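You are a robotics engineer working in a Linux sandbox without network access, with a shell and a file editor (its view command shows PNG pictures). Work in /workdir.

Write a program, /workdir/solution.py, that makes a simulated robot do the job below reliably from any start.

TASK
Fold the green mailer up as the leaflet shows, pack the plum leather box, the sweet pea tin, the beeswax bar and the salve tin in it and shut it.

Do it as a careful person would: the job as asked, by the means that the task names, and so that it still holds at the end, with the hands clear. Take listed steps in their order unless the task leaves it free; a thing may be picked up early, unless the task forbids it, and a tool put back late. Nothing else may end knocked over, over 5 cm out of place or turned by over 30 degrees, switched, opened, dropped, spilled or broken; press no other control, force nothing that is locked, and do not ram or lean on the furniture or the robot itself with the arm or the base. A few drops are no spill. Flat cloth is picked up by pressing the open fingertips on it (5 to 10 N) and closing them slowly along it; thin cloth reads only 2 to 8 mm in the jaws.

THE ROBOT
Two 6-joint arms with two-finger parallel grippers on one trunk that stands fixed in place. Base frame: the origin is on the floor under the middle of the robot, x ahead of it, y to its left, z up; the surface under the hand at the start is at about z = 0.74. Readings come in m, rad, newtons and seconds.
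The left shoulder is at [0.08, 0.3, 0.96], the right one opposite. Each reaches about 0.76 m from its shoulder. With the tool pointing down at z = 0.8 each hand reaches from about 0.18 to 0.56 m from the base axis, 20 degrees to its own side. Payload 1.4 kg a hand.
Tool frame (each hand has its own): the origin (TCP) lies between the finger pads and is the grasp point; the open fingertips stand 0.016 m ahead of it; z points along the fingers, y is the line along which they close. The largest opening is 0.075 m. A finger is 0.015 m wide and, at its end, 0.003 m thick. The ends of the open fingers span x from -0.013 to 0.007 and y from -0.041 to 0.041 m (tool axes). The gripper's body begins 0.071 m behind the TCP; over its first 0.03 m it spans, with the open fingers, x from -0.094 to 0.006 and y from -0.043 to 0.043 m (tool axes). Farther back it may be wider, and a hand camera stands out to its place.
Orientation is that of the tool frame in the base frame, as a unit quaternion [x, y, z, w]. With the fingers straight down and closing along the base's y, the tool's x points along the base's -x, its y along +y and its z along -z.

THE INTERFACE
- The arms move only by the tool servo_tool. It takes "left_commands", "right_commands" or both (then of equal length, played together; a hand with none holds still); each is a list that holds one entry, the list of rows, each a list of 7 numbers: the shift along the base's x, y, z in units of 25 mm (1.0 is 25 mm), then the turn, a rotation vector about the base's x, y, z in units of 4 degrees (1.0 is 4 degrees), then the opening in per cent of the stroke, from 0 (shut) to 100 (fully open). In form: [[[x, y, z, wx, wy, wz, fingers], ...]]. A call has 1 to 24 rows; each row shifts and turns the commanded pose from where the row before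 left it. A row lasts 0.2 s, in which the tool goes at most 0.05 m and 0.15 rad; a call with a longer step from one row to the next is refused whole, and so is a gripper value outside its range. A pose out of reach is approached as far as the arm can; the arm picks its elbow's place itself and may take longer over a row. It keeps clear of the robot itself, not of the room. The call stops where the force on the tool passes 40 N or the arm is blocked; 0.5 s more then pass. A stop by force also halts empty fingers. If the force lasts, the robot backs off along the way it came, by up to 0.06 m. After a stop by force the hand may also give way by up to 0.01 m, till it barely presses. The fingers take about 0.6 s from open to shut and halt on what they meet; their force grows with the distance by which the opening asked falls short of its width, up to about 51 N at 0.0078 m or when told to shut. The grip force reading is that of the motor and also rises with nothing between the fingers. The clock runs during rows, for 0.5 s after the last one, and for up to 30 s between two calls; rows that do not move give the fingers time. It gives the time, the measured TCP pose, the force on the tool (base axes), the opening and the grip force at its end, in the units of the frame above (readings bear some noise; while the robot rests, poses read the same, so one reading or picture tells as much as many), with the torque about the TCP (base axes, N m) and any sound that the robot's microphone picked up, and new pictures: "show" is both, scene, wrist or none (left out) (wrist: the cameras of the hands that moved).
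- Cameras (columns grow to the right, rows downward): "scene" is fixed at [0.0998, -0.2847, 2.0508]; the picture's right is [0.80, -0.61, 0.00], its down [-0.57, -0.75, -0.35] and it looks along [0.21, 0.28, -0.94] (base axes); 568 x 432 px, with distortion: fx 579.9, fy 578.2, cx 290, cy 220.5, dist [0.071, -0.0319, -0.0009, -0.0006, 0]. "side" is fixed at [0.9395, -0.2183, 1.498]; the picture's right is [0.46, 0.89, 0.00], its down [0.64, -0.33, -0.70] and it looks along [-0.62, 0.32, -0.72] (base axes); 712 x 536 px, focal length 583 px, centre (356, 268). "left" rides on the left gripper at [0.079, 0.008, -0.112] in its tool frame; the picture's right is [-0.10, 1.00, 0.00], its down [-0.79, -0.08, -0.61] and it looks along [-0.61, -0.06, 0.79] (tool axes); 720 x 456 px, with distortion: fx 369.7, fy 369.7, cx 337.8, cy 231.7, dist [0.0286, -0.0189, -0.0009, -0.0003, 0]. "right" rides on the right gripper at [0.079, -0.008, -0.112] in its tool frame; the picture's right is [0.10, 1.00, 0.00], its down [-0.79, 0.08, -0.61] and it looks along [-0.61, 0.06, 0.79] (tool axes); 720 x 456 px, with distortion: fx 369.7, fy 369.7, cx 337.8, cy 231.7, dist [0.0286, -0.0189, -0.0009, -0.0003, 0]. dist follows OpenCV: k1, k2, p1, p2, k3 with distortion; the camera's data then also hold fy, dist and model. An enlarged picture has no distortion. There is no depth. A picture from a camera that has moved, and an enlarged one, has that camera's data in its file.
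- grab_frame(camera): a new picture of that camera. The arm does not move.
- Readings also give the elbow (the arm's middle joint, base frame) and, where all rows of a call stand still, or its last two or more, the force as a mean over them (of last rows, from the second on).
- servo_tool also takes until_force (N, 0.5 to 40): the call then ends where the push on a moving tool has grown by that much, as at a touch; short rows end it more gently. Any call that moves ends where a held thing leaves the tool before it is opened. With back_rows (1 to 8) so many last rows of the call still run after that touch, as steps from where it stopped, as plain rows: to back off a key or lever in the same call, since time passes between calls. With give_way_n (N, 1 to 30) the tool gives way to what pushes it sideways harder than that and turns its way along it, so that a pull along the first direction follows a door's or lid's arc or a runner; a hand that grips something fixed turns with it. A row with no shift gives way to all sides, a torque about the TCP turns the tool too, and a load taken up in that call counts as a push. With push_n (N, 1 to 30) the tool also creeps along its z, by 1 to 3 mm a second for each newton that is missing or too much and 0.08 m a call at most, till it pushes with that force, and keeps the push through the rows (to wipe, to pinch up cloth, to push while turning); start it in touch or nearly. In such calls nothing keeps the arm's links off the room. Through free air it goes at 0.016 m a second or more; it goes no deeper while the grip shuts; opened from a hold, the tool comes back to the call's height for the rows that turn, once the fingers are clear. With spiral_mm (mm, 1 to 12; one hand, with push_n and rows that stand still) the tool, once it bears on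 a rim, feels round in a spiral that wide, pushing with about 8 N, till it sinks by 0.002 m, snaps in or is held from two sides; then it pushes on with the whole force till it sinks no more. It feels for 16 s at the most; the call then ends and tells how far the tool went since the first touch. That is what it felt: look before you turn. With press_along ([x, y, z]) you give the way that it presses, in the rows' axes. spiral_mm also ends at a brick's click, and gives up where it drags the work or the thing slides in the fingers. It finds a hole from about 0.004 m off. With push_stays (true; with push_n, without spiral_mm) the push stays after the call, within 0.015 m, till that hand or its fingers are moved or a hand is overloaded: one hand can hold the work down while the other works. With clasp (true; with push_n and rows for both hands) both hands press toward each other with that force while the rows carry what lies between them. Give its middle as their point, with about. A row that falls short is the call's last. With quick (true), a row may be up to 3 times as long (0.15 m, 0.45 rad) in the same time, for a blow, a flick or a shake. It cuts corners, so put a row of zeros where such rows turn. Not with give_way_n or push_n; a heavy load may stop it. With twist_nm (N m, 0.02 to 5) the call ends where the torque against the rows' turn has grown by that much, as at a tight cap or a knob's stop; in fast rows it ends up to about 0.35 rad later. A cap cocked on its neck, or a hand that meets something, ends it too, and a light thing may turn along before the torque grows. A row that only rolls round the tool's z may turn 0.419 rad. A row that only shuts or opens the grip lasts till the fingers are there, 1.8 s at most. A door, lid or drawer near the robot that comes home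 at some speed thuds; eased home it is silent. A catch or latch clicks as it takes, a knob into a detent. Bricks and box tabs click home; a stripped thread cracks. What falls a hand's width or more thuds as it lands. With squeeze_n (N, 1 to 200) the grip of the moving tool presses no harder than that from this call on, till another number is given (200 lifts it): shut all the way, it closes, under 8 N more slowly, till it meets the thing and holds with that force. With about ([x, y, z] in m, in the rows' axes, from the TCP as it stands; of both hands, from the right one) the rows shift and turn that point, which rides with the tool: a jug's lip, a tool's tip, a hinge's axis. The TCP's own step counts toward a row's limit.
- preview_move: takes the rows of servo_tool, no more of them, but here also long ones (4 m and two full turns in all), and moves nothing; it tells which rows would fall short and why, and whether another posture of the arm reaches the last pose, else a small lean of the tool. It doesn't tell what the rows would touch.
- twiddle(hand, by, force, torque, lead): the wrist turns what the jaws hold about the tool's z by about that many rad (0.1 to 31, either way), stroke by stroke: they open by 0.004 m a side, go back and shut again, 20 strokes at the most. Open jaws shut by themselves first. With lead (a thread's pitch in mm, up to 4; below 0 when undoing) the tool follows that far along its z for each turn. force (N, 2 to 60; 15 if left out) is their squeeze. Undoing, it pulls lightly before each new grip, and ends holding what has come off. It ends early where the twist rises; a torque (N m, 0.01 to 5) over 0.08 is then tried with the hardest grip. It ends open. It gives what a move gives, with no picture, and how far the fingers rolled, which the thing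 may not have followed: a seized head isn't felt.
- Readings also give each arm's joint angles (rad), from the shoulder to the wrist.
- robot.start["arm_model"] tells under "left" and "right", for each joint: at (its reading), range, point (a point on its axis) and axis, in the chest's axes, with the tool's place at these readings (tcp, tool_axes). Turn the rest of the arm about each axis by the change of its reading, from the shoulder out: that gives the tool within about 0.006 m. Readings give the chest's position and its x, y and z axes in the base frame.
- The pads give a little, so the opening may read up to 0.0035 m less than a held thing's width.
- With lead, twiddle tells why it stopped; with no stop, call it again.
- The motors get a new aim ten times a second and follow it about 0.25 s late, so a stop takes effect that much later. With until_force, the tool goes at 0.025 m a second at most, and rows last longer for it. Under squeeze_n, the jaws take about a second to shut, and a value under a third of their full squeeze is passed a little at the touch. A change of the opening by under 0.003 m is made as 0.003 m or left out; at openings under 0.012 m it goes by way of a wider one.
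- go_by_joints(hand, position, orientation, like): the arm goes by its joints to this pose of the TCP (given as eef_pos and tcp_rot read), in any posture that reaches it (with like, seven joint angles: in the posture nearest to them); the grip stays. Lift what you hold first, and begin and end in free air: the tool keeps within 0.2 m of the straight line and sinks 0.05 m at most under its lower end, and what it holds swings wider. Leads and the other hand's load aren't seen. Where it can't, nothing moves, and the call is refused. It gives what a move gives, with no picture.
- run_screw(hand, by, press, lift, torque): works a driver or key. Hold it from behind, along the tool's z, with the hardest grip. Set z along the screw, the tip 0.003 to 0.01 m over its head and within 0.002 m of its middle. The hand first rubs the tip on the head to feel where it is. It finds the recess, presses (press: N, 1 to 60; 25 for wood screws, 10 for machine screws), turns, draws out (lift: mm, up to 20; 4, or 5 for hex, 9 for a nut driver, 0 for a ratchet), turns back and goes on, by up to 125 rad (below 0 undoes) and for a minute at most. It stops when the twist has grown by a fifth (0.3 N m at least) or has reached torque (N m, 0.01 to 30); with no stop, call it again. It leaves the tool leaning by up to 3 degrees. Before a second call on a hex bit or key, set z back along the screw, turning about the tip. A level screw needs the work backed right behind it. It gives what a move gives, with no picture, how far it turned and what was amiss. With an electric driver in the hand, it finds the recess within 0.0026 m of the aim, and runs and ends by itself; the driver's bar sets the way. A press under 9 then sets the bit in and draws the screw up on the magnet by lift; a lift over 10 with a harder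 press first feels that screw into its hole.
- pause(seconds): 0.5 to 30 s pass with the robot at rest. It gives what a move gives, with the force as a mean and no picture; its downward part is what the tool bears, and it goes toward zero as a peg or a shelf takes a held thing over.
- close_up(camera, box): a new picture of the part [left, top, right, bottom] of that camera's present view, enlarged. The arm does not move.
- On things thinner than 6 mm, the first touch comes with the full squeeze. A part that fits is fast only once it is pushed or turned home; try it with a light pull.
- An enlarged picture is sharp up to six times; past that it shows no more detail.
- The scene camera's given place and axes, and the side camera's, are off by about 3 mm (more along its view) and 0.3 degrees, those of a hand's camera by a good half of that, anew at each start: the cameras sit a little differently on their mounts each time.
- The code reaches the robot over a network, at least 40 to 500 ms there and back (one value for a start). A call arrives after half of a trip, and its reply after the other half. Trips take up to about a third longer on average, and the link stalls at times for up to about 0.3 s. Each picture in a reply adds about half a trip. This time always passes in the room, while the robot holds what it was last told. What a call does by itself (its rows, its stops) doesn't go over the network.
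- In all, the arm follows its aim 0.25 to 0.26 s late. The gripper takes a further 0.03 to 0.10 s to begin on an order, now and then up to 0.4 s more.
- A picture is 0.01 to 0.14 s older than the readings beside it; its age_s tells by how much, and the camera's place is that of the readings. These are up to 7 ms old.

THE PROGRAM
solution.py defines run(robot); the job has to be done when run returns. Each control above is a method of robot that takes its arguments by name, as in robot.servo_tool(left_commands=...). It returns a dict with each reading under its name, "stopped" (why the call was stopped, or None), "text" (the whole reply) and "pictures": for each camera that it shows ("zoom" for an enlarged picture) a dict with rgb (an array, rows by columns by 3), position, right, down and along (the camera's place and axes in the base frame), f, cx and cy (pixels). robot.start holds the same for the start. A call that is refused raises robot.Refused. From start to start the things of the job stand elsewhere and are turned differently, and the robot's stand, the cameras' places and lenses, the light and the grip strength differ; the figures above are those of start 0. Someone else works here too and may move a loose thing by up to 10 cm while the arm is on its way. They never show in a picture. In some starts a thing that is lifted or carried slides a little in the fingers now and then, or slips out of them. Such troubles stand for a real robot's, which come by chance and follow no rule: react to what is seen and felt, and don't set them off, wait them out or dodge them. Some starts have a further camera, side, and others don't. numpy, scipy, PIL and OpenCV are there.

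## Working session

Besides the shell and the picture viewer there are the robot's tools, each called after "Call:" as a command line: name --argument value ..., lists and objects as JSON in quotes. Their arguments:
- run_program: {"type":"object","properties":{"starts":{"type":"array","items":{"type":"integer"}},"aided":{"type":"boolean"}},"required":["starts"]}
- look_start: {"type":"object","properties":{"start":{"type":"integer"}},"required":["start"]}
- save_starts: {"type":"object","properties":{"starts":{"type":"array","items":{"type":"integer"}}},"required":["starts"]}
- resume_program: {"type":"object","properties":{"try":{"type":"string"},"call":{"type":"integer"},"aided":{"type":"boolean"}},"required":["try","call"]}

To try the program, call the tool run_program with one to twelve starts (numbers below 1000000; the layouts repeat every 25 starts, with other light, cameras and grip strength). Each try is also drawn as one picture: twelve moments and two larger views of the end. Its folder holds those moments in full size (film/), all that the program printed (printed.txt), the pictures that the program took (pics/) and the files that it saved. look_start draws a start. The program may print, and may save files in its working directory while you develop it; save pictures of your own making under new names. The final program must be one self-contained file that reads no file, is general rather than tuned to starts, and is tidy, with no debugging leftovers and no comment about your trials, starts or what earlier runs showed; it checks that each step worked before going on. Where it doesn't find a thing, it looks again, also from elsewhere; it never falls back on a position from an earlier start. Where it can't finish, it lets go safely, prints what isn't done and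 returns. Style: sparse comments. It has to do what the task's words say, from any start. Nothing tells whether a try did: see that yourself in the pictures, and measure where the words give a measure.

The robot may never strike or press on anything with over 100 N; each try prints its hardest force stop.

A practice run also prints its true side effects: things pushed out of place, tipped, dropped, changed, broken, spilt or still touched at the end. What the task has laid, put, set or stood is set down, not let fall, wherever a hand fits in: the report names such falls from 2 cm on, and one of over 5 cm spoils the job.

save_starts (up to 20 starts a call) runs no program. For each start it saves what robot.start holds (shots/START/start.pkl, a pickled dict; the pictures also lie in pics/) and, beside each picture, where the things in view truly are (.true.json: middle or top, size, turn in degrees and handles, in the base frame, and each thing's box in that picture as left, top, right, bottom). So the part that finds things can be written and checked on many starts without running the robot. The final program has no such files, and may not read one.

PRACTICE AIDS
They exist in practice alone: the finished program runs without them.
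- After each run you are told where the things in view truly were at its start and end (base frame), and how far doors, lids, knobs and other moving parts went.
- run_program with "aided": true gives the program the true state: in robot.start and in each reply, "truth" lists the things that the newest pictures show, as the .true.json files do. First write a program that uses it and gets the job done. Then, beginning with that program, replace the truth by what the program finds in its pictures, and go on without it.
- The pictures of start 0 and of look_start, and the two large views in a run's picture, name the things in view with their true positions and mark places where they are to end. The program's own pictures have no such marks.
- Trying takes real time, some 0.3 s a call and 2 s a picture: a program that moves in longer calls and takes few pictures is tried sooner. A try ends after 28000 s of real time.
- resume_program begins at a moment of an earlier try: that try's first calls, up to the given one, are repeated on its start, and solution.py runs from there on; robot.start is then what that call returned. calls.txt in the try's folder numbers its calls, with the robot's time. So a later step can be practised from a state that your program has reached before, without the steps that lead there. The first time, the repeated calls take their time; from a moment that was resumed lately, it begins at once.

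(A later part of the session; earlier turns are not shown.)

```bash
cd /workdir; cat src/e_items.py src/e_motion.py src/f_sight.py
```

```text
class Item:
    """Size, tones of the top and the sides, the place in the box, and the turns of the jaws with which it is put there."""

    def __init__(self, size, top, side, place, turns):
        self.half, self.place, self.turns, self.round = mm(*size) / 2, mm(*place, 0), turns, size[0] == size[1]
        self.top, self.side = np.float32(top), np.float32(side)
        a, b, h = self.half
        if self.round:
            normals = np.array([rot(EZ, turn) @ EX for turn in rad(np.arange(0, 360, 18))])
            rim = a * normals + h * EZ
        else:
            half = [((x, b, h), EY) for x in np.linspace(-0.8, 0.8, 6) * a] + [((a, y, h), EX) for y in np.linspace(-0.7, 0.7, 4) * b]
            rim, normals = (np.r_[part, np.multiply(part, (-1, -1, 1))] for part in zip(*half))
        self.rim, self.normals = np.float32(rim), np.float32(normals)

    def width(self, turn):
        return 2 * self.half[int(turn % 180 == 0)]

    def likeness(self, view, poses, flipped, play):
        """How much of the picture's variation round each pose the item's faces explain, up to 1."""
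        T = np.float32(inv(view.T) @ poses).transpose(0, 2, 1)
        blur = np.clip(T[:, 3:, 2:3] * float(1.5 / view.f[0]), 0.0012, 0.004)
        near = np.maximum(blur, play)
        rim, out, down = self.rim @ T[:, :3, :3] + T[:, 3:, :3], self.normals @ T[:, :3, :3], -2 * float(self.half[2]) * T[:, 2:3, :3]
        front = -(rim * out).sum(-1) / np.linalg.norm(rim, axis=-1)
        inset, top = (0, self.side) if flipped else (0.003 * self.round, self.top)
        foot = np.where(front[..., None] > 0, rim + down, rim - inset * out)
        wide = np.clip(front * 0.007 / blur[:, 0], 0, 1)
        faces = (([rim - (inset + depth) * out for depth in (near, 0.0055, 0.008)], 1, top, (-0.8, 0.3)),
                 ([rim + share * down for share in (0.4, 0.7)], np.minimum(2 * wide, 1), np.tile(wide, 2)[..., None] * self.side, (-0.5, 0.5)),
                 ([foot + depth * out for depth in (near, 0.007)], 1, None, None))
        tones, weights, errors, unseen = [], [], [], 0
        for rings, weight, want, light in faces:
            X = np.concatenate(rings, 1)
            uv = view.pixels(X)
            tone, seen = view.sample(view.tone, uv), view.shows(uv, True) & (X[..., 2] > 0.03)
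            weight = np.tile(weight * np.ones_like(front), len(rings))
            w, unseen = weight * seen, unseen + (weight * ~seen).sum(1)
            want = mean(tone, w) if want is None else want + np.clip(mean(tone - want, w), *light) * np.float32(EX)
            tones.append(tone)
            weights.append(w)
            errors.append(unlike(tone, want))
        tone, w, error = (np.concatenate(part, 1) for part in (tones, weights, errors))
        total = unlike(tone, mean(tone, w))
        return (w * (total - error)).sum(1) / ((w * total).sum(1) + 1.5 + 0.2 * unseen)

    def locate(self, view, around, span, flipped=False, taken=()):
        """The likeness of the likeliest pose in the plane of this one and within this span of it, and that pose."""
        grid = np.stack(np.meshgrid(*(steps(-half, half, 0.007) for half in np.broadcast_to(span, 2))), -1)
        X = apply(around, np.dstack([grid, np.full(grid.shape[:2], self.half[2])]))
        uv = view.project(X)
        seen = view.shows(uv, True) & (view.depth(X) > 0.05)
        for T, half in taken:
            seen &= box_distance(X, T, half) > 0.012
        tone = view.sample(view.tone, uv)
        near = unlike(cv2.blur(tone, (2, 2)) * (0.4, 1, 1), self.top * (0.4, 1, 1)) < 0.25
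        busy = (cv2.blur(tone ** 2, (9, 9)) - cv2.blur(tone, (9, 9)) ** 2) @ TONE_WEIGHTS > 0.007
        grid = grid[seen & (near | flipped) & (busy | (len(grid) < 12))]
        tries = np.array([(x, y, turn) for x, y in grid for turn in rad([0] if self.round else np.arange(-80, 90, 20))])
        if not len(tries):
            return 0, around

        def poses(tries):
            return around @ pose(Rot.from_rotvec(tries[:, 2:] * EZ).as_matrix(), tries * (1, 1, 0))

        def scores(tries, play):
            return np.concatenate([self.likeness(view, poses(tries[k:k + 2000]), flipped, play) for k in range(0, len(tries), 2000)])

        score, best = scores(tries, 0.004), []
        for _ in range(8):
            best.append(tries[score.argmax()].copy())
            score[(np.linalg.norm(tries[:, :2] - best[-1][:2], axis=1) < 0.016) & (np.cos(2 * (tries[:, 2] - best[-1][2])) > 0)] = -9
        best, moves = np.array(best), np.array(list(product((0, -1, 1), repeat=3))) * (1, 1, 30 * (not self.round))
        for step in (0.004, 0.003, 0.002, 0.0014, 0.001, 0.0006, 0.0004):
            tries = best[:, None] + step * moves
            score = scores(tries.reshape(-1, 3), step).reshape(len(best), -1)
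            best = tries[np.arange(len(best)), score.argmax(1)]
        return score.max(), poses(best)[score.max(1).argmax()]


def mean(values, weights):
    return (weights[:, None] @ values) / (weights.sum(1)[:, None, None] + 1e-6)


def unlike(a, b):
    square = (a - b) ** 2 @ TONE_WEIGHTS
    return square / (1 + square / 0.8)


TONE_WEIGHTS = np.float32([1, 9, 3])
ITEMS = {
    'plum leather box': Item((70, 45, 18), (0.36, 0, 0), (-1.05, 0.32, -0.14), (0, -61), (0, 180)),
    'beeswax bar': Item((70, 30, 17), (0.13, 0.11, 0.76), (-0.55, 0.27, 0.83), (0, 67), (0, 180)),
    'salve tin': Item((48, 48, 18), (-0.07, 0.3, 0.8), (-0.52, 0.04, 0.11), (30, 7), range(0, 360, 15)),
    'sweet pea tin': Item((60, 42, 17), (0.45, -0.02, -0.03), (-0.95, 0.75, 0.5), (-26, 7), (90, 270))}


FLEX, BACKLASH = mm(1.3, 1.3, 1.3, 9, 14, 10), mm(2.7, 0.7, 0, 2.2, 1.8, 1.8)
FRICTION, FRICTION_RISE = mm(6.3, 9.5, 1, 9, 9, 9), mm(1.5, 1.6, 3.5, 6, 9, 6)
WRIST_LAG = np.array([0, 0, 0, 0.8, 0.8, 0.8])


def loads(hand, q, push, contact=TIP):
    """Torque on each joint from the arm's weight and from the fingertips' push."""
    T, points, axes = joint_frames(hand, q)
    masses = ((1.4, points[1:3].mean(0), 2), (1.0, points[2:4].mean(0), 3), (0.45, points[4], 4), (0.9, apply(T, (-0.03, 0, -0.09)), 6))
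    weight = sum(9.81 * mass * np.cross(centre - points, axes)[:, 2] * (np.arange(6) < joints) for mass, centre, joints in masses)
    return weight - give(hand, q, push, contact) * STIFFNESS


def slack(load, way):
    """How far each link stands from where its motor reads."""
    return FLEX * load + BACKLASH * np.clip(4 * load - way * np.maximum(1 - np.abs(4 * load), 0), -1, 1)


class Aim:
    """A wanted true tool pose, with the jaws' opening and the force that the fingertips are to exert."""

    def __init__(self, T, gap=None, push=(0, 0, 0), rows=0.01):
        self.T, self.gap, self.push, self.rows = T, gap, np.array(push, float), rows


class Arm:
    """Turns wanted poses into commands that allow for the joints' offsets, friction and softness."""

    contact = TIP

    def __init__(self, hand, reading, belief):
        self.hand, self.belief = hand, belief
        self.read(reading)
        self.restart(STROKE)

    def read(self, reading):
        self.q = np.delete(reading[self.hand + '_joint angles'], 2)
        self.gap = reading[self.hand + '_finger_gap']
        self.force = np.array(reading[self.hand + '_ft_force'])

    def restart(self, gap):
        self.way, self.trim, self.push = np.zeros(6), np.zeros(6), np.zeros(3)
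        self.wanted, self.path = self.q, self.links
        self.sent, self.aim = joint_frames(self.hand, self.q)[0], Aim(self.T, gap)

    @property
    def links(self):
        return self.q + slack(loads(self.hand, self.q, self.push, self.contact), self.way)

    @property
    def T(self):
        return self.belief.tool(self.hand, self.links)

    def command(self, aim):
        """The joint angles that are wanted, and those to be asked for."""
        q = self.belief.joints(self.hand, aim.T)
        moved, load = q - self.path, loads(self.hand, q, aim.push, self.contact)
        self.way = np.clip(self.way + moved / 0.002, -1, 1)
        self.trim = self.trim * np.exp(-np.abs(moved) / 0.03)
        self.path, self.wanted, self.aim, self.push = q, q - slack(load, self.way), aim, aim.push
        return q, self.wanted + self.way * (FRICTION + FRICTION_RISE * np.abs(load)) + self.trim + give(self.hand, q, aim.push, self.contact)

    def correct(self):
        """Lean on each joint that has stuck short of its place."""
        miss = self.wanted - self.q
        off = np.abs(miss) > np.array([1.5, 1.5, 1.5, 3, 3, 8]) / 1000
        turned = off & (np.sign(miss) != self.way)
        self.trim = np.where(turned, 0, self.trim + off * np.clip(miss, -0.012, 0.012))
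        self.way = np.where(off, np.sign(miss), self.way)

    def follow(self, aims):
        """The poses to ask for, with a lead for the wrist, which lags behind the other joints."""
        first = self.path
        path, asked = (np.array(part) for part in zip(*map(self.command, aims)))
        path = np.vstack([first, path, path[-1]])
        asked += WRIST_LAG * (path[2:] - path[:-2]) / 2
        return joint_frames(self.hand, np.clip(asked, Q_MIN + 0.01, Q_MAX - 0.01))[0]

    def rows_to(self, T, gap, n):
        rows, self.sent = [row(self.sent, T, gap, n)] * n, T
        return rows


def row(A, B, gap, parts=1):
    shift, turn = (B[:3, 3] - A[:3, 3]) / 0.025, deg(rotvec(B[:3, :3] @ A[:3, :3].T)) / 4
    return [float(v) for v in (*shift / parts, *turn / parts, np.clip(100 * gap / STROKE, 0, 100))]


def spread(last, path, step, turn):
    """One aim a row along a list of aims, at an even pace."""
    aims = [last]
    for aim in path:
        aims.append(Aim(aim.T, aims[-1].gap if aim.gap is None else aim.gap, aim.push, aim.rows))
    lengths = [max(d / step, a / turn, np.linalg.norm(A.push - B.push) / 8, B.rows)
               for A, B in zip(aims, aims[1:]) for d, a in [distance(A.T, B.T)]]
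    marks = np.r_[0, np.cumsum(lengths)]

    def at(share):
        k = min(np.searchsorted(marks, share * marks[-1] - 1e-9), len(lengths))
        A, B, t = aims[k - 1], aims[k], (share * marks[-1] - marks[k - 1]) / lengths[k - 1]
        return Aim(between(A.T, B.T, t), A.gap + t * (B.gap - A.gap), A.push + t * (B.push - A.push))

    return marks[-1], at


class Rig:
    def __init__(self, robot):
        self.robot, self.belief, self.clicks = robot, Belief(), 0
        self.arms = {hand: Arm(hand, robot.start, self.belief) for hand in HANDS}

    def call(self, control, **arguments):
        reply = getattr(self.robot, control)(**arguments)
        self.clicks += ''.join(re.findall('heard:.*', reply['text'])).count('click')
        if 'left_joint angles' in reply:
            for arm in self.arms.values():
                arm.read(reply)
        return reply

    def move(self, paths, step=0.025, turn=0.11, rest=0, carrying=False, **options):
        """Take the hands together along their lists of aims."""
        saved = {hand: dict(vars(arm)) for hand, arm in self.arms.items()}
        paths = {hand: spread(self.arms[hand].aim, path, step, turn) for hand, path in paths.items()}
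        count = int(np.ceil(max(length for length, _ in paths.values())))
        aims = {hand: [at(min(k / count, 1)) for k in range(1, count + rest + 2)] for hand, (_, at) in paths.items()}
        asked = {hand: self.arms[hand].follow(aims[hand]) for hand in paths}
        rows, sent, gaps = self.cut_up(asked, {hand: [aim.gap for aim in aims[hand]] for hand in paths})
        if not self.allowed(sent, saved):
            for hand, arm in self.arms.items():
                vars(arm).update(saved[hand])
            raise Failure('the arms would come too near each other')
        done = 0
        while done < len(sent['left']):
            reply = self.call('servo_tool', **{hand + '_commands': [r[done:done + 24]] for hand, r in rows.items()}, **options)
            if not carrying and 'left the tool' in (reply['stopped'] or ''):
                done = min(done + int(re.search(r'\d+', reply['stopped'])[0]), len(sent['left']) - 1)
                for hand in paths:
                    self.arms[hand].sent = joint_frames(hand, self.arms[hand].q)[0]
                rows, sent, gaps = self.cut_up({hand: sent[hand][done:] for hand in paths}, {hand: gaps[hand][done:] for hand in paths})
                done = 0
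            elif reply['stopped'] or 'out of reach' in reply['text']:
                for hand in paths:
                    self.realign(hand, reply['stopped'])
                raise Stopped(f"a hand was held up ({reply['stopped'] or 'out of reach'})")
            else:
                done += 24

    def cut_up(self, asked, gaps):
        """Rows that are short enough, with the poses and openings that they lead to."""
        rows, sent, openings = {hand: [] for hand in asked}, {hand: [] for hand in HANDS}, {hand: [] for hand in asked}
        for k in range(max(map(len, asked.values()))):
            n = int(np.ceil(max(max(d / 0.049, a / 0.148, 1) for hand in asked for d, a in [distance(self.arms[hand].sent, asked[hand][k])])))
            for hand in asked:
                rows[hand] += self.arms[hand].rows_to(asked[hand][k], gaps[hand][k], n)
                openings[hand] += [gaps[hand][k]] * n
            for hand, arm in self.arms.items():
                sent[hand] += [arm.sent] * n
        return rows, {hand: np.array(poses) for hand, poses in sent.items()}, openings

    def allowed(self, sent, saved):
        """Where the way is tight, ask the robot whether it would follow it."""
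        balls = {hand: body(hand, solve_joints(hand, poses), self.arms[hand].aim.gap, COARSE) for hand, poses in sent.items()}
        room = apart(*balls.values())
        for X, radii in balls.values():
            room = np.minimum(room, stand_room(X, radii))
        tight = [k for k in np.argsort(room)[:8] if room[k] < 0.012]
        if not tight:
            return True
        rows = {}
        for hand, poses in sent.items():
            picked = [saved[hand]['sent'], *poses[sorted({*tight, *range(0, max(tight), len(poses) // 15 + 1)})]]
            rows[hand + '_commands'] = [[row(A, B, self.arms[hand].aim.gap) for A, B in zip(picked, picked[1:])]]
        return 'fall short' not in self.call('preview_move', **rows)['text']

    def realign(self, hand, stopped):
        arm = self.arms[hand]
        T = joint_frames(hand, arm.q)[0]
        if not stopped:
            with suppress(self.robot.Refused):
                self.call('go_by_joints', hand=hand, position=T[:3, 3].tolist(),
                          orientation=Rot.from_matrix(T[:3, :3]).as_quat().tolist())
        arm.restart(arm.aim.gap)
        arm.sent = T

    def settle(self, hands, within=0.002, tries=2):
        for _ in range(tries):
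            late = [hand for hand in hands if distance(self.arms[hand].T, self.arms[hand].aim.T)[0] > within]
            if not late:
                return
            for hand in late:
                self.arms[hand].correct()
            self.move({hand: [self.arms[hand].aim] for hand in late})


class Sight(Rig):
    """Keeps the belief up to date from pictures."""

    def __init__(self, robot):
        super().__init__(robot)
        self.things, self.packed, self.cargo, self.fixed, self.tables, self.dropped = {}, {}, {}, {}, {}, set()
        self.home, self.edge, self.bounds, self.tries = None, None, mm(245, 275, 440), Counter()

    def view(self, camera, picture):
        view = View(camera, picture, self.arms.get(camera))
        self.belief.aim(view)
        balls = [body(hand, arm.links + self.belief[hand + ' joints'], arm.gap, FINE) for hand, arm in self.arms.items()]
        view.hide([(apply(self.belief.trunk, X[0]), radii) for X, radii in balls], list(self.things.values()))
        view.balance(self.tables.get(camera, TABLE_COLOUR))
        self.tables[camera] = view.table
        return view

    def grab(self, camera):
        return self.view(camera, self.call('grab_frame', camera=camera)['pictures'][camera])

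    def zoom(self, camera, points):
        """An enlarged view of these points by a fixed camera."""
        whole = self.fixed[camera]
        uv, size = whole.project(points), np.array(whole.shape[::-1])
        half = np.clip((np.ptp(uv, axis=0) / size).max() + 0.06, 0.17, 1) * size / 2
        middle = np.clip((uv.min(0) + uv.max(0)) / 2, half, size - half)
        box = [int(v) for v in (*(middle - half), *(middle + half))]
        return self.view(camera, self.call('close_up', camera=camera, box=box)['pictures']['zoom'])

    def outline(self):
        return np.concatenate([apply(T, PANELS[name].spots[::6]) for name, T in self.belief.poses().items()])

    def look(self, cameras=None, folds=()):
        """Refit the mailer to new pictures, after a search over the angles of the folds named; returns the pictures and how many edges fit."""
        views = [self.grab(camera) if camera in HANDS else self.zoom(camera, self.outline())
                 for camera in cameras or (*self.fixed, *HANDS)]
        tally = self.belief.refit(views, folds)
        for name, T in self.packed.items():
            self.things[name] = self.belief.M @ T, ITEMS[name].half
        return views, sum(tally.values())

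    def glance(self, hand):
        """Look from one hand, or with all cameras if that doesn't show the mailer as expected."""
        saved = self.belief.x.copy(), self.belief.P.copy()
        if poor(self.look([hand])[1]):
            self.belief.x, self.belief.P = saved
            self.look()

    def review(self, fold=None, *loose):
        """Look at what a stroke has done to this fold and may have done to others."""
        self.belief.loosen('place', (0.002, 0.002, 0.015))
        for name in loose:
            self.belief.loosen(name, rad(4))
        self.look(folds=[fold] if fold else [])

    def zooms(self, middle, span):
        return (self.zoom(camera, middle + CORNERS * (*np.broadcast_to(span, 2), 0.01)) for camera in self.fixed)

    def sighting(self, name, view, around, span):
        """The likeness and the pose of what looks most like an item, away from the others."""
        taken = [box for other, box in self.things.items() if other != name]
        return max((ITEMS[name].locate(view, around, span, flipped, taken) for flipped in {False, name in self.dropped}), key=lambda found: found[0])

    def record(self, name, T):
        """Note where an item is; it counts as packed if it lies in the box and leaves room for the wings and the tuck."""
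        self.things[name] = T, ITEMS[name].half
        self.packed.pop(name, None)
        x, y, _ = apply(inv(self.belief.M) @ T, ITEMS[name].rim).T
        if self.belief.locked and x.min() > -0.062 and x.max() < 0.07 and np.abs(y).max() < 0.097:
            self.packed[name] = inv(self.belief.M) @ T

    def spot(self, name, views, around, span, least):
        """Note an item's place from the first of these views that shows it."""
        for view in views:
            score, T = self.sighting(name, view, around, span)
            log('   spot', name, view.camera, round(float(score), 2), self.item_error(name, T))
            if score > least:
                self.record(name, T)
                return True
        return False
```

```bash
cd /workdir; sed -n 1,300p src/g_work.py
```

```text
def facing(z, x):
    z = unit(z)
    x = unit(x - z * (z @ x))
    return np.c_[x, np.cross(z, x), z]


def by_tip(R, point, tip=TIP):
    return pose(R, point - R @ tip)


def upright(most):
    return ORIENTATIONS[-ORIENTATIONS[:, 2, 2] > np.cos(rad(most))]


def crease(fold, angle, rest):
    """About the torque that holds a crease at this angle."""
    return PANELS[fold].length * (0.75 + angle / 400) * min((angle - rest) / (12 + 0.8 * max(rest, 0)), 1)


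def rest_after(angle):
    return 0.58 * (angle - 12)


DIRECTIONS = np.array([unit(d) for d in product((-1, -0.4, 0, 0.4, 1), repeat=3) if max(map(abs, d)) == 1])
HOLD, CLAMP, BRIDGE, SQUEEZE, SPAN = 20, 14, 22, 28, 0.07
ROUTES = ((0.02, 12), (0.008, 150), (0.002, 150))
# Rolling a side: angles of its two top creases, the fingertip's place on the inner wall, tilt, push, drag, the outer finger's place.
ROLL = ((23, 9, 36, 11, 2, 0.5, 200), (30, 9, 26, 11, 3, 1, 200), (55, 9, 24, 11, 3.6, 0.5, 200), (80, 10, 24, 12, 4.3, 0.5, 200),
        (95, 18, 24, 12, 4.6, 1, 132), (93, 42, 29, 9, 4.3, 2, 126), (92, 62, 38, 4, 3.5, 2, 118), (90, 77, 46, 0, 3, 2, 115),
        (90, 84, 49, 0, 1, 1, 114))
SIDES = {hand: [f'{hand} {name}' for name in ('outer', 'top', 'inner')] for hand in HANDS}
HOLDING = np.array([rot(EZ, rad(turn)) @ DOWN @ rot(EY, rad(lean)) for turn in range(0, 360, 30) for lean in (-12, 0, 12, 24)])
PARKED = {hand: Aim(pose(facing(-EZ, np.array([-0.5, s, 0])), (0.31, 0.3 * s, 0.93)), 0.04) for hand, s in SIDE.items()}


class Plan:
    """A stroke of one hand from a free entry on, with the pose in which the other hand holds the mailer down."""

    def __init__(self, cost, hand, entry, path, hold=None):
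        self.cost, self.hand, self.entry, self.path, self.hold = cost, hand, entry, path, hold


class Key:
    """A moment of a stroke across a crease. The fingertip's place and its push are given outward and up."""

    def __init__(self, state, tip, tilt, gap, push):
        self.state, self.tip, self.tilt, self.gap, self.push = state, np.array(tip), tilt, gap, push


def dearer(plan, by):
    if plan:
        plan.cost += by
    return plan


def cheapest(plans, good=10):
    """The first plan that is good enough, else the best, else None."""
    found = []
    for plan in filter(None, plans):
        found.append(plan)
        if plan.cost < good:
            break
    return min(found, key=lambda plan: plan.cost, default=None)


def best_plan(plans, what, good=10):
    plan = cheapest(plans, good)
    if not plan:
        raise NoPlan(f'no hand can get at the {what}')
    return plan


class Hands(Sight):
    """Travel through free space, and holding the mailer.

    The holding hand either presses it down, or has a grip: on an 'ear', the 'front', both 'ears', a 'side' or the 'back'."""

    holding, grip, way_out = None, None, None

    def fences(self):
        """Boxes round the leaflet and the neighbouring workplace; an item that lies there shows that they end sooner."""
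        for T, _ in self.things.values():
            x, y, _ = T[:3, 3] - self.home
            if x > 0.3 and abs(y) > 0.12:
                self.bounds[int(y > 0)] = min(self.bounds[int(y > 0)], abs(y) - 0.06)
            self.bounds[2] = max(self.bounds[2], 0.075 - y)
        right, left, far = self.bounds
        leaflet = pose(rot(EY, rad(27)), self.home + 0.335 * EX) @ pose(p=(0.1, (left - right) / 2, 0.1))
        return [(leaflet, np.array([0.1, (left + right) / 2, 0.26])), (pose(p=self.home + (0.1, -0.2 - far, 0)), mm(400, 200, 150))]

    def space(self, changes=None, without=()):
        panels = {name: T for name, T in self.belief.poses(changes).items() if name not in without}
        return Space(panels, self.fences() + [box for name, box in self.things.items() if name not in without], self.cargo)

    def grips(self, hand):
        return self.holding == hand and self.grip is not None

    def hold(self, hand, way_out, grip=None):
        self.let_go()
        self.holding, self.way_out, self.grip = hand, way_out, grip

    def room(self, hand, changes=None, without=(), alone=False):
        """The space of a working hand, beside the other one where that grips a wall or is to be parked."""
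        other, space = OTHER[hand], self.space(changes, without)
        aim = self.arms[other].aim if self.grips(other) else PARKED[other] if alone else None
        return space.beside(other, aim.T, aim.gap, aim.push) if aim else space

    def way(self, hand, start, goal, space):
        """Aims along a clear way. The jaws change their opening on the way, or else travel with the smaller one."""
        wide, small = (choice((start, goal), key=lambda aim: aim.gap) for choice in (max, min))
        choices = [{start.gap, goal.gap}]
        if wide.gap > small.gap and all(space.cost(hand, wide.T[None], gap)[0] < 30 for gap in steps(small.gap, wide.gap, 0.01)[:-1]):
            choices.append({small.gap})
        for ask, gaps in product(ROUTES, choices):
            poses = route(hand, start.T, goal.T, gaps, space, *ask)
            if poses:
                near = sum(space.cost(hand, np.array(poses), max(gaps), extra) > 30 for extra in (0.018, 0.035))
                pace = 0.45 + 0.45 * np.max([np.pad(near, 2)[k:k + len(poses)] for k in (1, 2, 3)], 0)
                first, last = (gap if gap in gaps else small.gap for gap in (start.gap, goal.gap))
                way = [Aim(T, last if k > len(poses) // 3 else first, rows=pace[k]) for k, T in enumerate(poses)]
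                return [Aim(start.T, first, rows=3)] * int(first != start.gap) + way + [Aim(goal.T, goal.gap, rows=0.01 if last == goal.gap else 3)]

    def ways(self, goals):
        """Clear ways for the hands, taken in the order given, or None."""
        now, ways, alone = {hand: arm.aim for hand, arm in self.arms.items()}, {}, self.space()
        for hand, goal in goals.items():
            other = now[OTHER[hand]]
            space = alone.beside(OTHER[hand], other.T, other.gap, other.push)
            if space.cost(hand, goal.T[None], goal.gap)[0] > alone.cost(hand, goal.T[None], goal.gap)[0] + TIGHT:
                return None
            ways[hand], now[hand] = self.way(hand, now[hand], goal, space), goal
            if not ways[hand]:
                return None
        return ways

    def together(self, ways):
        balls = []
        for hand, way in ways.items():
            at = spread(self.arms[hand].aim, way, 0.045, 0.135)[1]
            balls.append(body(hand, solve_joints(hand, np.array([at(t).T for t in np.arange(1, 20) / 20])), STROKE, COARSE))
        return apart(*balls).min() > ARM_MARGIN

    def arrange(self, goals, last=False):
        """Bring the hands to these aims through free space."""
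        goals = {hand: goal for hand, goal in goals.items()
                 if max(*distance(self.arms[hand].aim.T, goal.T), abs(self.arms[hand].aim.gap - goal.gap)) > 1e-4}
        if not goals:
            return
        if self.holding in goals:
            self.let_go()
        ways = self.ways(goals) or len(goals) > 1 and self.ways(dict(reversed(goals.items())))
        if not ways:
            if last:
                raise Failure('there is no clear way for the hands')
            self.arrange({hand: Aim(PARKED[hand].T, 0) if hand in self.cargo else PARKED[hand]
                          for hand in HANDS if hand in goals or not self.grips(hand)}, True)
            return self.arrange(goals, True)
        for batch in [ways] if len(ways) > 1 and self.together(ways) else [dict([way]) for way in ways.items()]:
            self.move(batch, 0.045, 0.135, carrying=bool(self.cargo))

    def alone(self, hand, goal):
        """Bring a hand to this aim, and the other out of its way unless it has a grip."""
        other = OTHER[hand]
        self.arrange({hand: goal} if self.grips(other) else {other: PARKED[other], hand: goal})

    def way_off(self, hand, T, gap, space):
        """The nearest free pose to which a hand gets straight from where it touches."""
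        lengths = np.arange(0.007, 0.08, 0.007)
        poses = pose(p=DIRECTIONS[:, None] * lengths[:, None]) @ T
        pierced = space.pierced(hand, np.concatenate([[[T]] * len(poses), poses], 1), gap)
        best = np.argsort(space.cost(hand, poses[:, 1], gap, 0.009) + 1e4 * pierced[:, 3])[:36]
        poses = poses[best]
        cost = space.cost(hand, poses.reshape(-1, 4, 4), gap, 0.009).reshape(poses.shape[:2]) + 1e4 * pierced[best]
        total = np.cumsum(cost, 1) / 4 + 6 * cost + 400 * lengths + 3 * (poses[:, -1:, :3, 3] - T[:3, 3]) @ T[:3, 2] / lengths[-1]
        return poses[:, 2:].reshape(-1, 4, 4)[total[:, 2:].argmin()]

    def holder(self, hand, names, spaces, points, pushes):
        """The best pose in which an open hand holds the mailer down against these pushes, its lack of room and its drawbacks."""
        M, poses = self.belief.M, self.belief.poses()
        grid = np.array([(x, y, CARD) for x in np.arange(-0.05, 0.26, 0.025) for y in np.arange(-0.224, 0.23, 0.032)])
        T = M @ by_tip(HOLDING[None], grid[:, None]).reshape(-1, 4, 4)
        if self.holding == hand:
            T = np.r_[T, [self.arms[hand].aim.T]]
        for jaw in (1, -1):
            tips = T[:, :3] @ (0, jaw * SPAN / 2, TIP[2], 1)
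            T = T[np.min([PANELS[name].beyond(apply(inv(poses[name]), tips)[:, :2]) for name in names], 0) < -0.009]
        twist = np.abs(np.cross(T[:, None, :3, 3] - points, pushes)[..., 2]).max(1)
        wish = (twist / 0.12) ** 2 + (deg(np.arccos(-T[:, 2, 2])) / 8) ** 2 + 4 * np.any(T != self.arms[hand].aim.T, (1, 2))
        strokes = np.stack([pose(p=0.03 * EZ) @ T] + [T] * len(spaces), 1)
        best, worst = choose(hand, strokes, [Station(spaces[0], SPAN)] + [Station(space, SPAN, -HOLD * EZ) for space in spaces], wish)
        return T[best], worst, wish[best]

    def held(self, cost, hand, entry, path, states, supports=('floor',)):
        """The plan for a stroke through these states with a hold by the other hand, or None."""
        if self.grips(OTHER[hand]):
            return Plan(cost, hand, entry, path)
        spaces = [self.space(state).beside(hand, aim.T, aim.gap, aim.push) for state, aim in zip(states, path)]
        points, pushes = np.array([apply(aim.T, TIP) for aim in path]), np.array([aim.push for aim in path])
        hold, tight, drawback = self.holder(OTHER[hand], supports, spaces, points, pushes)
        log('   plan', hand, round(cost), round(tight), round(drawback, 1), (apply(inv(self.belief.M), hold[:3, 3]) * 1000).round())
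        return Plan(cost + tight + drawback, hand, entry, path, hold) if tight < TIGHT else None

    def begin(self, plan):
        """Go to the plan's entry, hold the mailer down, look from close by and move the plan to where the mailer is seen."""
        other, before = OTHER[plan.hand], self.belief.M
        if plan.hold is None:
            self.alone(plan.hand, plan.entry)
        elif self.holding == other and np.all(plan.hold == self.arms[other].aim.T):
            self.arrange({plan.hand: plan.entry})
        else:
            self.arrange({plan.hand: plan.entry, other: Aim(shifted(plan.hold, 0.03 * EZ), SPAN)})
        if plan.hold is not None and self.holding != other:
            self.arrange({other: Aim(shifted(plan.hold, 0.03 * EZ), SPAN)})
            self.move({other: [Aim(shifted(plan.hold, 0.009 * EZ))]}, 0.012)
            self.touch({other: [Aim(plan.hold), Aim(plan.hold, SPAN, -2 * EZ, 3), Aim(plan.hold, SPAN, -HOLD * EZ)]})
            self.hold(other, 0.03 * EZ)
        self.glance(plan.hand)
        shift, turn = distance(self.belief.M, before)
        if shift > 0.012 or turn > rad(5):
            raise Failure('the mailer has moved')
        change = self.belief.M @ inv(before)
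        return [Aim(change @ aim.T, aim.gap, change[:3, :3] @ aim.push) for aim in plan.path]

    def touch(self, paths):
        """A slow move into contact; a force stop at the first touch is no harm."""
        try:
            self.move(paths, 0.003)
        except Stopped:
            self.move(paths, 0.002)

    def let_go(self):
        hand = self.holding
        if hand:
            T, self.holding, self.grip = self.arms[hand].aim.T, None, None
            if self.arms[hand].aim.gap < 0.005:
                self.move({hand: [Aim(T, push=-EZ / 2)]})
                self.arms[hand].contact = TIP
                self.move({hand: [Aim(T, min(self.arms[hand].gap + 0.024, STROKE))]}, squeeze_n=200)
                self.move({hand: [Aim(shifted(T, self.way_out))]}, 0.018)
            else:
                self.move({hand: [Aim(T, push=-2 * EZ), Aim(shifted(T, 0.005 * EZ), rows=1.5), Aim(shifted(T, self.way_out))]}, 0.02)
            self.arms[hand].contact = TIP

    def slide(self, goal):
        """Drag the mailer to this pose by the wall that is gripped, if the hand can."""
        hand, M = self.holding, self.belief.M
        places = [between(M, goal, share) for share in steps(0, 1, 0.25)]
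        path = np.array([place @ inv(M) @ self.arms[hand].aim.T for place in places])
        costs = [self.room(hand, {'floor': place}, PANELS, True).cost(hand, T[None], 0.01, push=-CLAMP * EZ)[0] for place, T in zip(places, path)]
        log('   slide', hand, np.round(costs))
        if max(costs) < costs[0] + TIGHT:
            self.arrange({OTHER[hand]: PARKED[OTHER[hand]]})
            self.move({hand: [Aim(T, 0, -1.5 * EZ) for T in path]}, 0.012, 0.06)
            self.move({hand: [Aim(path[-1], 0, -CLAMP * EZ, 3)]})
            self.way_out = goal[:3, :3] @ M[:3, :3].T @ self.way_out
            self.belief.put(goal, 0.006)
            self.look()

    def creased(self, fold, angle):
        self.belief.set(fold, max(self.belief[fold][0], rad(rest_after(angle))), rad(4 + angle / 25))


class Work(Hands):
    """The strokes that fold the card."""

    def edge_keys(self, fold, name, spot, way, finger, angles, force, depth, tilt, gap, bend=()):
        """Keys that push a panel's edge up; force, depth, tilt and gap are tables over the angle."""
        keys, start, sunk = [], angles[0], None
        for angle in angles:
            state = {fold: angle, **{other: max(self.belief.angles[other], min(0.8 * (angle - start), most)) for other, most in zip(bend, (24, 11))}}
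            edge = apply(panel_poses(np.eye(4), {**self.belief.angles, **state})[name], spot)
            u, z, sunk = edge @ way, edge[2], min(edge[2], 0.015) if sunk is None else sunk
            push, deep, lean, wide = (np.interp(angle, *table) for table in (force, depth, tilt, gap))
            need = crease(fold, angle, start)
            lift = max((need - push * z) / max(u - PANELS[fold].point @ way, 0.01), -0.3 * push)
            deep, lean = max(deep / 1000, sunk), rad(lean)
            u += (finger < 0) * (0.003 + 0.107 * deep) - deep * np.sin(lean)
            keys.append(Key(state, (u, max(z - deep * np.cos(lean), 0)), deg(lean), wide / 1000, (-push, lift)))
        return keys

    def plan_across(self, hand, way, finger, keys, places, leans, touched, supports=('floor',), signs=(1, -1)):
        """The best stroke through the keys by the outer (1) or the inner (-1) finger.

        Places along the crease and pairs of first and last sideways leans come with what each costs."""
        M, first = self.belief.M, keys[0]
        out, along = M[:3, :3] @ way, M[:3, :3] @ np.cross(EZ, way)
        keys = [Key(first.state, first.tip + offset, first.tilt, first.gap, (0, 0)) for offset in ((0.011, 0.035), (0.011, 0))] + keys
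        shares = np.clip((np.array([max(key.state.values()) + sum(key.state.values()) for key in keys]) - 50) / 90, 0, 1)
        strokes, wish = [], []
        for (place, dislike), sign, (start, end, strain) in product(places, signs, leans):
            strokes.append([])
            wish.append(dislike + strain)
            for key, share in zip(keys, shares):
                lean = start + share * (end - start)
                R = rot(along, rad(key.tilt)) @ rot(out, rad(lean)) @ facing(-EZ, sign * along)
                tip = TIP + (0.006 * np.clip(-sign * lean / 4, -1, 1) * (1 - share), finger * sign * key.gap / 2, 0)
                strokes[-1].append(by_tip(R, M[:3, 3] + key.tip[0] * out + place * along + key.tip[1] * EZ, tip))
        pushes = [key.push[0] * out + key.push[1] * EZ for key in keys]
```

```bash
cd /workdir; sed -n 301,600p src/g_work.py
```

```text
        stations = [Station(self.room(hand, key.state, touched * (k > 1)), key.gap, push) for k, (key, push) in enumerate(zip(keys, pushes))]
        best, worst = choose(hand, np.array(strokes), stations, wish)
        log('   across', hand, round(worst), round(wish[best], 1), str(list(product(places, signs, leans))[best]).replace('np.float64', ''))
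        if worst < TIGHT:
            entry, *path = (Aim(T, key.gap, push) for T, key, push in zip(strokes[best], keys, pushes))
            return self.held(worst + wish[best], hand, entry, path, [key.state for key in keys[1:]], supports)

    def meet(self, plan):
        """Set a finger against the edge; returns the rest of the stroke, moved to where the edge was felt."""
        hand, (beside, edge, *arc) = plan.hand, self.begin(plan)
        out = unit(beside.T[:3, 3] - edge.T[:3, 3])
        down = -2 * EZ * (apply(beside.T, TIP)[2] < TABLE_Z + 0.006)
        self.move({hand: [Aim(shifted(beside.T, 0.008 * EZ))]}, 0.012)
        self.settle([hand], 0.004)
        self.touch({hand: [Aim(beside.T, push=down)]})
        if not down.any():
            return [edge, *arc]
        self.move({hand: [Aim(edge.T, push=0.75 * down), Aim(edge.T, push=edge.push + down / 2)]}, 0.005)
        miss = self.arms[hand].T[:3, 3] - edge.T[:3, 3]
        log('   miss', (miss @ self.belief.M[:3, :3] * 1000).round(1))
        if abs(miss @ out) < 0.011:
            return [Aim(shifted(aim.T, miss), aim.gap, aim.push) for aim in arc]

    def leave(self, hand, out):
        T = self.arms[hand].aim.T
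        self.move({hand: [Aim(shifted(T, d * out + h * EZ)) for d, h in ((0.003, 0), (0.014, 0.012), (0.014, 0.03))]}, 0.015)

    def plan_pry(self, hand, wall):
        ear, way = f'{hand} {wall} ear', SIDE[hand] * EY
        keys = self.edge_keys(ear, ear, 0.1666 * way, way, 1, steps(0, 44, 9), ((0, 44), (5, 4.4)), ([0], [0]), ([0], [5]), ([0], [50]))
        places = [(SIDE[hand] * PANELS[wall].axis[1] * x, 0) for x in mm(88, 96, 104)]
        return self.plan_across(hand, way, 1, keys, places, [(a, a, (a / 3) ** 2) for a in range(-12, 13, 4)], [ear], ('floor', wall))

    def pry(self, plan):
        """Lift a flat panel by the friction of a finger pad against its edge."""
        arc = self.meet(plan)
        if arc:
            self.move({plan.hand: arc}, 0.009)
            self.report()
        self.leave(plan.hand, SIDE[plan.hand] * self.belief.M[:3, 1])

    def plan_grip(self, hand):
        """A grip on the front wall, from its present slant to upright."""
        M, s, now = self.belief.M, SIDE[hand], self.belief.angles['front']
        axis, angles = (PANELS['front'].point, EY), steps(max(now, min(now + 25, 62)), 87, 12)
        strokes, wish = [], []
        for y, lean in product((45, 60, 75), (8, 16, 24)):
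            upright = by_tip(rot(EX, -s * rad(lean)) @ facing(-EZ, s * EY), mm(-66.5, s * y, 41))
            arc = [hinge(*axis, rad(a - 90)) @ upright for a in angles]
            first = by_tip(arc[0][:3, :3], apply(hinge(*axis, rad(now - 90)) @ upright, TIP))
            strokes.append(M @ [shifted(first, -0.05 * first[:3, 2]), first, *arc])
            wish.append(((y - 60) / 10) ** 2 + ((lean - 16) / 5) ** 2)
        stations = [Station(self.room(hand, None, without, True), 0.04) for without in ([], ['front'])]
        stations += [Station(self.space({'front': a}, ['front']), 0, -CLAMP * EZ * (a > 86)) for a in angles]
        best, worst = choose(hand, np.array(strokes), stations, wish)
        log('   grip', hand, round(worst), best)
        if worst < TIGHT:
            entry, first, *arc = strokes[best]
            return Plan(worst, hand, Aim(entry, 0.04), [Aim(first, 0.04)] + [Aim(T, 0, -3 * EZ) for T in arc])

    def grip_front(self, plan):
        """Grip the front wall and stand it upright; this hand then holds the mailer."""
        hand, (first, shut, *arc) = plan.hand, self.begin(plan)
        self.move({hand: [Aim(shifted(first.T, -0.03 * first.T[:3, 2]))]}, 0.012)
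        self.settle([hand], 0.004)
        self.move({hand: [first]}, 0.012)
        self.move({hand: [Aim(first.T, 0.018), Aim(shut.T, 0, -EZ, 3)]}, rest=2, squeeze_n=40)
        self.let_go()
        self.move({hand: arc + [Aim(arc[-1].T, 0, -CLAMP * EZ)]}, 0.008, 0.06)
        self.hold(hand, -0.045 * arc[-1].T[:3, 2], 'front')
        self.belief.set('front', rad(87), rad(3))

    def plan_bridge(self, hand):
        """The open fingers' slanted edges laid across both ears of one side, which holds the front and the back upright."""
        s, ear, now = SIDE[hand], f'{hand} back ear', self.belief.angles['back']
        angles, ears, gap = steps(now, 92, 10), [ear, f'{hand} front ear'], 0.066
        frames = [self.belief.poses({'back': a})[ear] for a in angles]
        options, strokes = list(product((36, 40, 45, 50), (-0.01, 0, 0.012), (-10, 0, 10))), []
        for lean, along, turn in options:
            R = self.belief.M[:3, :3] @ rot(EZ, rad(turn)) @ rot(EX, -s * rad(lean)) @ facing(-EZ, -s * EY)
            bar = SLANT + along * unit((-88, 0, -73)) + EY * np.sign(R[:, 1] @ self.belief.M[:3, 0]) * (gap / 2 + 0.0025)
            path = [by_tip(R, apply(frame, mm(129.5, s * 134, 1.4)), bar) for frame in frames]
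            strokes.append([shifted(path[0], 0.03 * EZ), *path])
        pushes = [-crease('back', a, now - 3) / 0.029 * frame[:3, 0] for a, frame in zip(angles, frames)]
        stations = [Station(self.room(hand), gap)] + [Station(self.room(hand, {'back': a}, ears), gap, push) for a, push in zip(angles, pushes)]
        stations[-1].push = -BRIDGE * EZ
        best, worst = choose(hand, np.array(strokes), stations, [((lean - 41) / 4) ** 2 + (along / 0.008) ** 2 + (turn / 4) ** 2 for lean, along, turn in options])
        log('   bridge', hand, round(worst), options[best])
        if worst < TIGHT:
            entry, *path = strokes[best]
            return Plan(worst, hand, Aim(entry, gap), [Aim(T, gap, push) for T, push in zip(path, pushes)])

    def bridge(self, plan):
        hand, path = plan.hand, self.begin(plan)
        self.arms[hand].contact = SLANT
        self.move({hand: [Aim(shifted(path[0].T, 0.008 * EZ))]}, 0.012)
        self.settle([hand], 0.004)
        self.move({hand: path + [Aim(path[-1].T, push=-BRIDGE * EZ, rows=3)]}, 0.006)
        self.report()
        self.hold(hand, 0.03 * EZ, 'ears')
        for wall in ('front', 'back'):
            self.belief.set(wall, rad(91), rad(2))

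    def plan_flap(self, hand, force, tilt):
        outer, top, inner = SIDES[hand]
        way = SIDE[hand] * EY
        keys = self.edge_keys(outer, inner, 0.2483 * way, way, 1, (0, 4, 9, 16, 24, 33, 44, 56), ((10, 35, 60), (force, 2.8, 1.5)),
                              ((24, 56), (0, 12)), ([0], [tilt]), ([0], [60]), (top, inner))
        leans = [(-SIDE[hand] * a, -SIDE[hand] * b, (a / 3) ** 2 + ((b - a) / 12) ** 2) for a in range(-4, 13, 4) for b in range(-8, 33, 8)]
        return self.plan_across(hand, way, 1, keys, [(x, 0) for x in mm(-16, -8, 0, 8, 16)], leans, SIDES[hand])

    def plan_side(self, hand):
        outer, top, inner = SIDES[hand]
        way = SIDE[hand] * EY
        keys = self.edge_keys(outer, inner, 0.2483 * way, way, -1, steps(self.belief.angles[outer], 80, 12), ((35, 60), (2.2, 1.4)),
                              ([0], [24]), ([0], [11]), ((35, 70), (52, 70)), (top, inner))
        for first, second, radius, tilt, force, drag, outside in ROLL:
            state = {outer: 90, top: first, inner: second}
            frame = panel_poses(np.eye(4), state)[inner]
            tip = apply(frame, (0.1831 + radius / 1000) * way)
            u, push = tip @ way + 0.003 * (first < 70), force * frame[:3, 2] + drag * frame[:3, :3] @ way
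            keys.append(Key(state, (u, tip[2]), tilt, min(outside / 1000 - u, 0.07), (min(push @ way, 0), push[2])))
        places = [(-SIDE[hand] * x, ((x - 0.012) / 0.008) ** 2) for x in mm(4, 12, 20)]
        leans = [(-SIDE[hand] * a, -SIDE[hand] * b, ((b - a) / 12) ** 2 + ((b - 42) / 3) ** 2) for a in range(0, 33, 8) for b in (39, 42, 45)]
        return self.plan_across(hand, way, -1, keys, places, leans, [outer, top, inner, f'{hand} front ear', f'{hand} back ear'], signs=[SIDE[hand]])

    def roll_side(self, plan):
        """Pry a side up, roll its inner wall over and squeeze it home; this hand then grips the side."""
        hand, arc = plan.hand, self.meet(plan)
        out = SIDE[hand] * self.belief.M[:3, 1]
        if not arc:
            return self.leave(hand, out)
        self.move({hand: arc[:-4]}, 0.012)
        self.report()
        self.move({hand: arc[-4:]}, 0.007)
        self.report()
        self.seat(hand)

    def pinch(self, hand, squeeze):
        """Shut the jaws on a side wall; returns the pose into which the wall has drawn them."""
        arm, across = self.arms[hand], self.belief.M[:3, 1]
        self.move({hand: [Aim(arm.aim.T, 0)]}, rest=2, squeeze_n=squeeze)
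        return shifted(arm.aim.T, across * ((arm.T - arm.aim.T)[:3, 3] @ across))

    def seat(self, hand):
        """Pinch a rolled side shut and press its tabs home with the palm; this hand then grips the side."""
        arm, clicks = self.arms[hand], self.clicks
        for squeeze, force in ((40, 24), (50, 30)):
            T = self.pinch(hand, squeeze)
            self.report()
            low = shifted(T, (TABLE_Z + 0.075 - apply(T, PALM)[2]) * EZ)
            arm.contact = PALM
            self.move({hand: [Aim(T, 0, rows=2), Aim(low, 0, -10 * EZ, 4), Aim(low, 0, -force * EZ, 5)]}, 0.004, rest=2, squeeze_n=6)
            self.report()
            if self.clicks >= clicks + 2:
                break
            self.move({hand: [Aim(low, 0, -2 * EZ), Aim(T, 0, rows=2)]})
        if self.clicks == clicks:
            arm.contact = TIP
            self.move({hand: [Aim(T, 0.04, rows=3), Aim(shifted(T, 0.03 * EZ)), Aim(shifted(T, 0.1 * EZ), SPAN)]}, 0.015, squeeze_n=200)
            for name in SIDES[hand]:
                self.creased(name, 90)
            return
        self.move({hand: [Aim(low, 0, -CLAMP * EZ, 3)]}, squeeze_n=30)
        self.hold(hand, 0.075 * EZ, 'side')
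        self.belief.lock(SIDES[hand])

    def plan_astride(self, hand):
        """The open jaws lowered over a folded side wall."""
        options = list(product((42, 34, 50, 26, 58), (-12, -24, 0, -36)))
        poses = self.belief.M @ np.array([by_tip(rot(EY, -rad(lean)) @ DOWN, mm(x, SIDE[hand] * 104.5, 42)) for lean, x in options])
        strokes = np.stack([pose(p=0.05 * EZ) @ poses, poses, poses], 1)
        stations = [Station(self.room(hand), 0.036), Station(self.room(hand, None, SIDES[hand]), 0.036),
                    Station(self.space(None, SIDES[hand] + [f'{hand} wing']), 0.01, -CLAMP * EZ)]
        best, worst = choose(hand, strokes, stations, [abs(lean - 41) / 5 + abs(x + 14) / 10 for lean, x in options])
        log('   astride', hand, round(worst), options[best])
        if worst < TIGHT:
            return Plan(worst, hand, Aim(strokes[best, 0], 0.036), [Aim(poses[best], 0.036)])

    def grip_side(self, hand):
        """Hold the box by a side wall."""
        if not (self.holding == hand and self.grip == 'side'):
            self.let_go()
            aim, = self.begin(best_plan([self.plan_astride(hand)], 'side wall'))
            self.move({hand: [Aim(shifted(aim.T, 0.04 * EZ), rows=2), aim]}, 0.012)
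            T = self.pinch(hand, 35)
            self.hold(hand, 0.05 * EZ, 'side')
            if self.arms[hand].gap < 0.004:
                self.let_go()
                raise Failure('the grip missed the side wall')
            self.move({hand: [Aim(T, 0, -CLAMP * EZ, 3)]})

    def plan_hoist(self, hand, wall, states):
        """A grip on both edges of a raised ear that takes its wall through these states."""
        s, frames = SIDE[hand], np.array([self.belief.poses(state)[wall] for state in states])
        options = list(product((1, -1), range(-8, 49, 8)))
        grips = [by_tip(rot(EX, -s * rad(lean)) @ facing(-EZ, x * EY), mm(-100 * PANELS[wall].axis[1], s * (133 - lean / 6), 3.3 + 0.1 * abs(lean)))
                 for x, lean in options]
        strokes = np.array([[frames[0] @ shifted(T, 0.04 * EZ), *(frames @ T)] for T in grips])
        stations = [Station(self.room(hand, alone=True), STROKE)]
        stations += [Station(self.room(hand, state, [f'{hand} {wall} ear'], True), 0.064) for state in states]
        best, worst = choose(hand, strokes, stations, [(lean / 12) ** 2 for _, lean in options])
        log('   hoist', hand, wall, round(max(state[wall] for state in states)), round(worst), options[best])
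        if worst < TIGHT:
            entry, *path = strokes[best]
            plan = Plan(worst, hand, Aim(entry, STROKE), [Aim(T, STROKE, -1.3 * EZ) for T in path])
            plan.states = states
            return plan

    def hoist(self, plan):
        hand, (grip, *arc) = plan.hand, self.begin(plan)
        up = unit((plan.entry.T - plan.path[0].T)[:3, 3])
        self.move({hand: [Aim(shifted(grip.T, 0.022 * up))]}, 0.012)
        self.settle([hand], 0.003)
        self.move({hand: [Aim(shifted(grip.T, 0.007 * up))]}, 0.008)
        self.touch({hand: [Aim(grip.T, push=-EZ)]})
        self.move({hand: [Aim(grip.T, 0, -EZ)]}, rest=2, squeeze_n=SQUEEZE)
        self.hold(hand, -0.058 * grip.T[:3, 2], 'ear')
        if self.arms[hand].gap < 0.05:
            raise Failure('the grip missed the ear')
        self.move({hand: [Aim(aim.T, 0, aim.push) for aim in arc]}, 0.01, 0.08)
        self.way_out = -0.058 * arc[-1].T[:3, 2]
        self.report()

    def behind(self, hand, names, spot, frame):
        """Puts the shut fingers, however they are turned, against the panels' outer face with their tips at the spot."""
        centres, radii, jaws = FINE[hand]
        near = (jaws != 0) & (centres[:, 2] > -0.03)
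        centres, radii = centres[near] - TIP, radii[near]

        def place(R):
            X = centres @ R.transpose(0, 2, 1) @ frame[:3, :3]
            flat = (X[..., :2] + spot[:2]).reshape(-1, 2)
            over = np.min([PANELS[name].beyond(flat) for name in names], 0).reshape(X.shape[:2]) < 0.003
            sink = np.where(over, X[..., 2] + radii, 0).max(1)
            points = apply(frame, spot) - sink[:, None] * frame[:3, 2]
            return by_tip(R, points), (sink / 0.003) ** 2 + 8 * (1 + R[:, 2, 2]) ** 2 + 4 * (1 - R[:, :, 2] @ frame[:3, 2])

        return place

    def plan_push(self, hand, names, spots, states, supports=('floor',), press=0):
        frames = [self.belief.poses(state)[names[0]] for state in states]
        spots, stations, other = np.broadcast_to(spots, (len(states), 3)), [], OTHER[hand]
        for k, (state, frame, spot) in enumerate(zip(states, frames, spots)):
            fold, angle = next(iter(state.items()))
            lever = np.linalg.norm(np.cross(spot - PANELS[fold].point, PANELS[fold].axis))
            push = crease(fold, angle, states[0][fold]) / lever * frame[:3, 2] - press * (k == len(states) - 1) * EZ
            stations.append(Station(self.room(hand, state), 0, push, self.behind(hand, names, spot, frame)))
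        path, worst = steer(hand, stations)
        for again in (True, False):
            if worst > TIGHT:
                log('   steer', hand, worst)
                return None
            aims = [Aim(T, 0, station.push) for T, station in zip(path, stations)]
            plan = self.held(worst, hand, None, aims, states, supports)
            if plan:
                space = self.room(hand) if plan.hold is None else self.space().beside(other, plan.hold, SPAN, -HOLD * EZ)
                plan.entry, plan.states = Aim(self.way_off(hand, path[0], 0, space), 0), states
                return plan
            if again:
                points, pushes = np.array([T[:3, 3] for T in path]), np.array([station.push for station in stations])
                guess = [station.space.beside(hand, by_tip(facing(f[:3, 2] * 0.3 - EZ - 0.7 * SIDE[hand] * EY, -EX), p), 0)
                         for station, f, p in zip(stations, frames, points)]
                hold = self.holder(other, supports, guess, points, pushes)[0]
                for station in stations:
                    station.space = station.space.beside(other, hold, SPAN, -HOLD * EZ)
                path, worst = steer(hand, stations)

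    def push(self, plan):
        """Fold through the plan's states with shut fingertips."""
        hand, path = plan.hand, self.begin(plan)
        self.move({hand: path[:1]}, 0.008)
        self.move({hand: path[1:]}, 0.014)
        self.report()
        (fold, angle), = plan.states[-1].items()
        self.creased(fold, angle)
        rests, other = self.belief.angles, self.arms[OTHER[hand]].aim
        back = [aim.T for aim, state in zip(path, plan.states) if state[fold] > rests[fold] - 25]
        off = self.way_off(hand, back[0], 0, self.space().beside(OTHER[hand], other.T, other.gap, other.push))
        self.move({hand: [Aim(T) for T in back[::-1] + [off]]}, 0.025)
```

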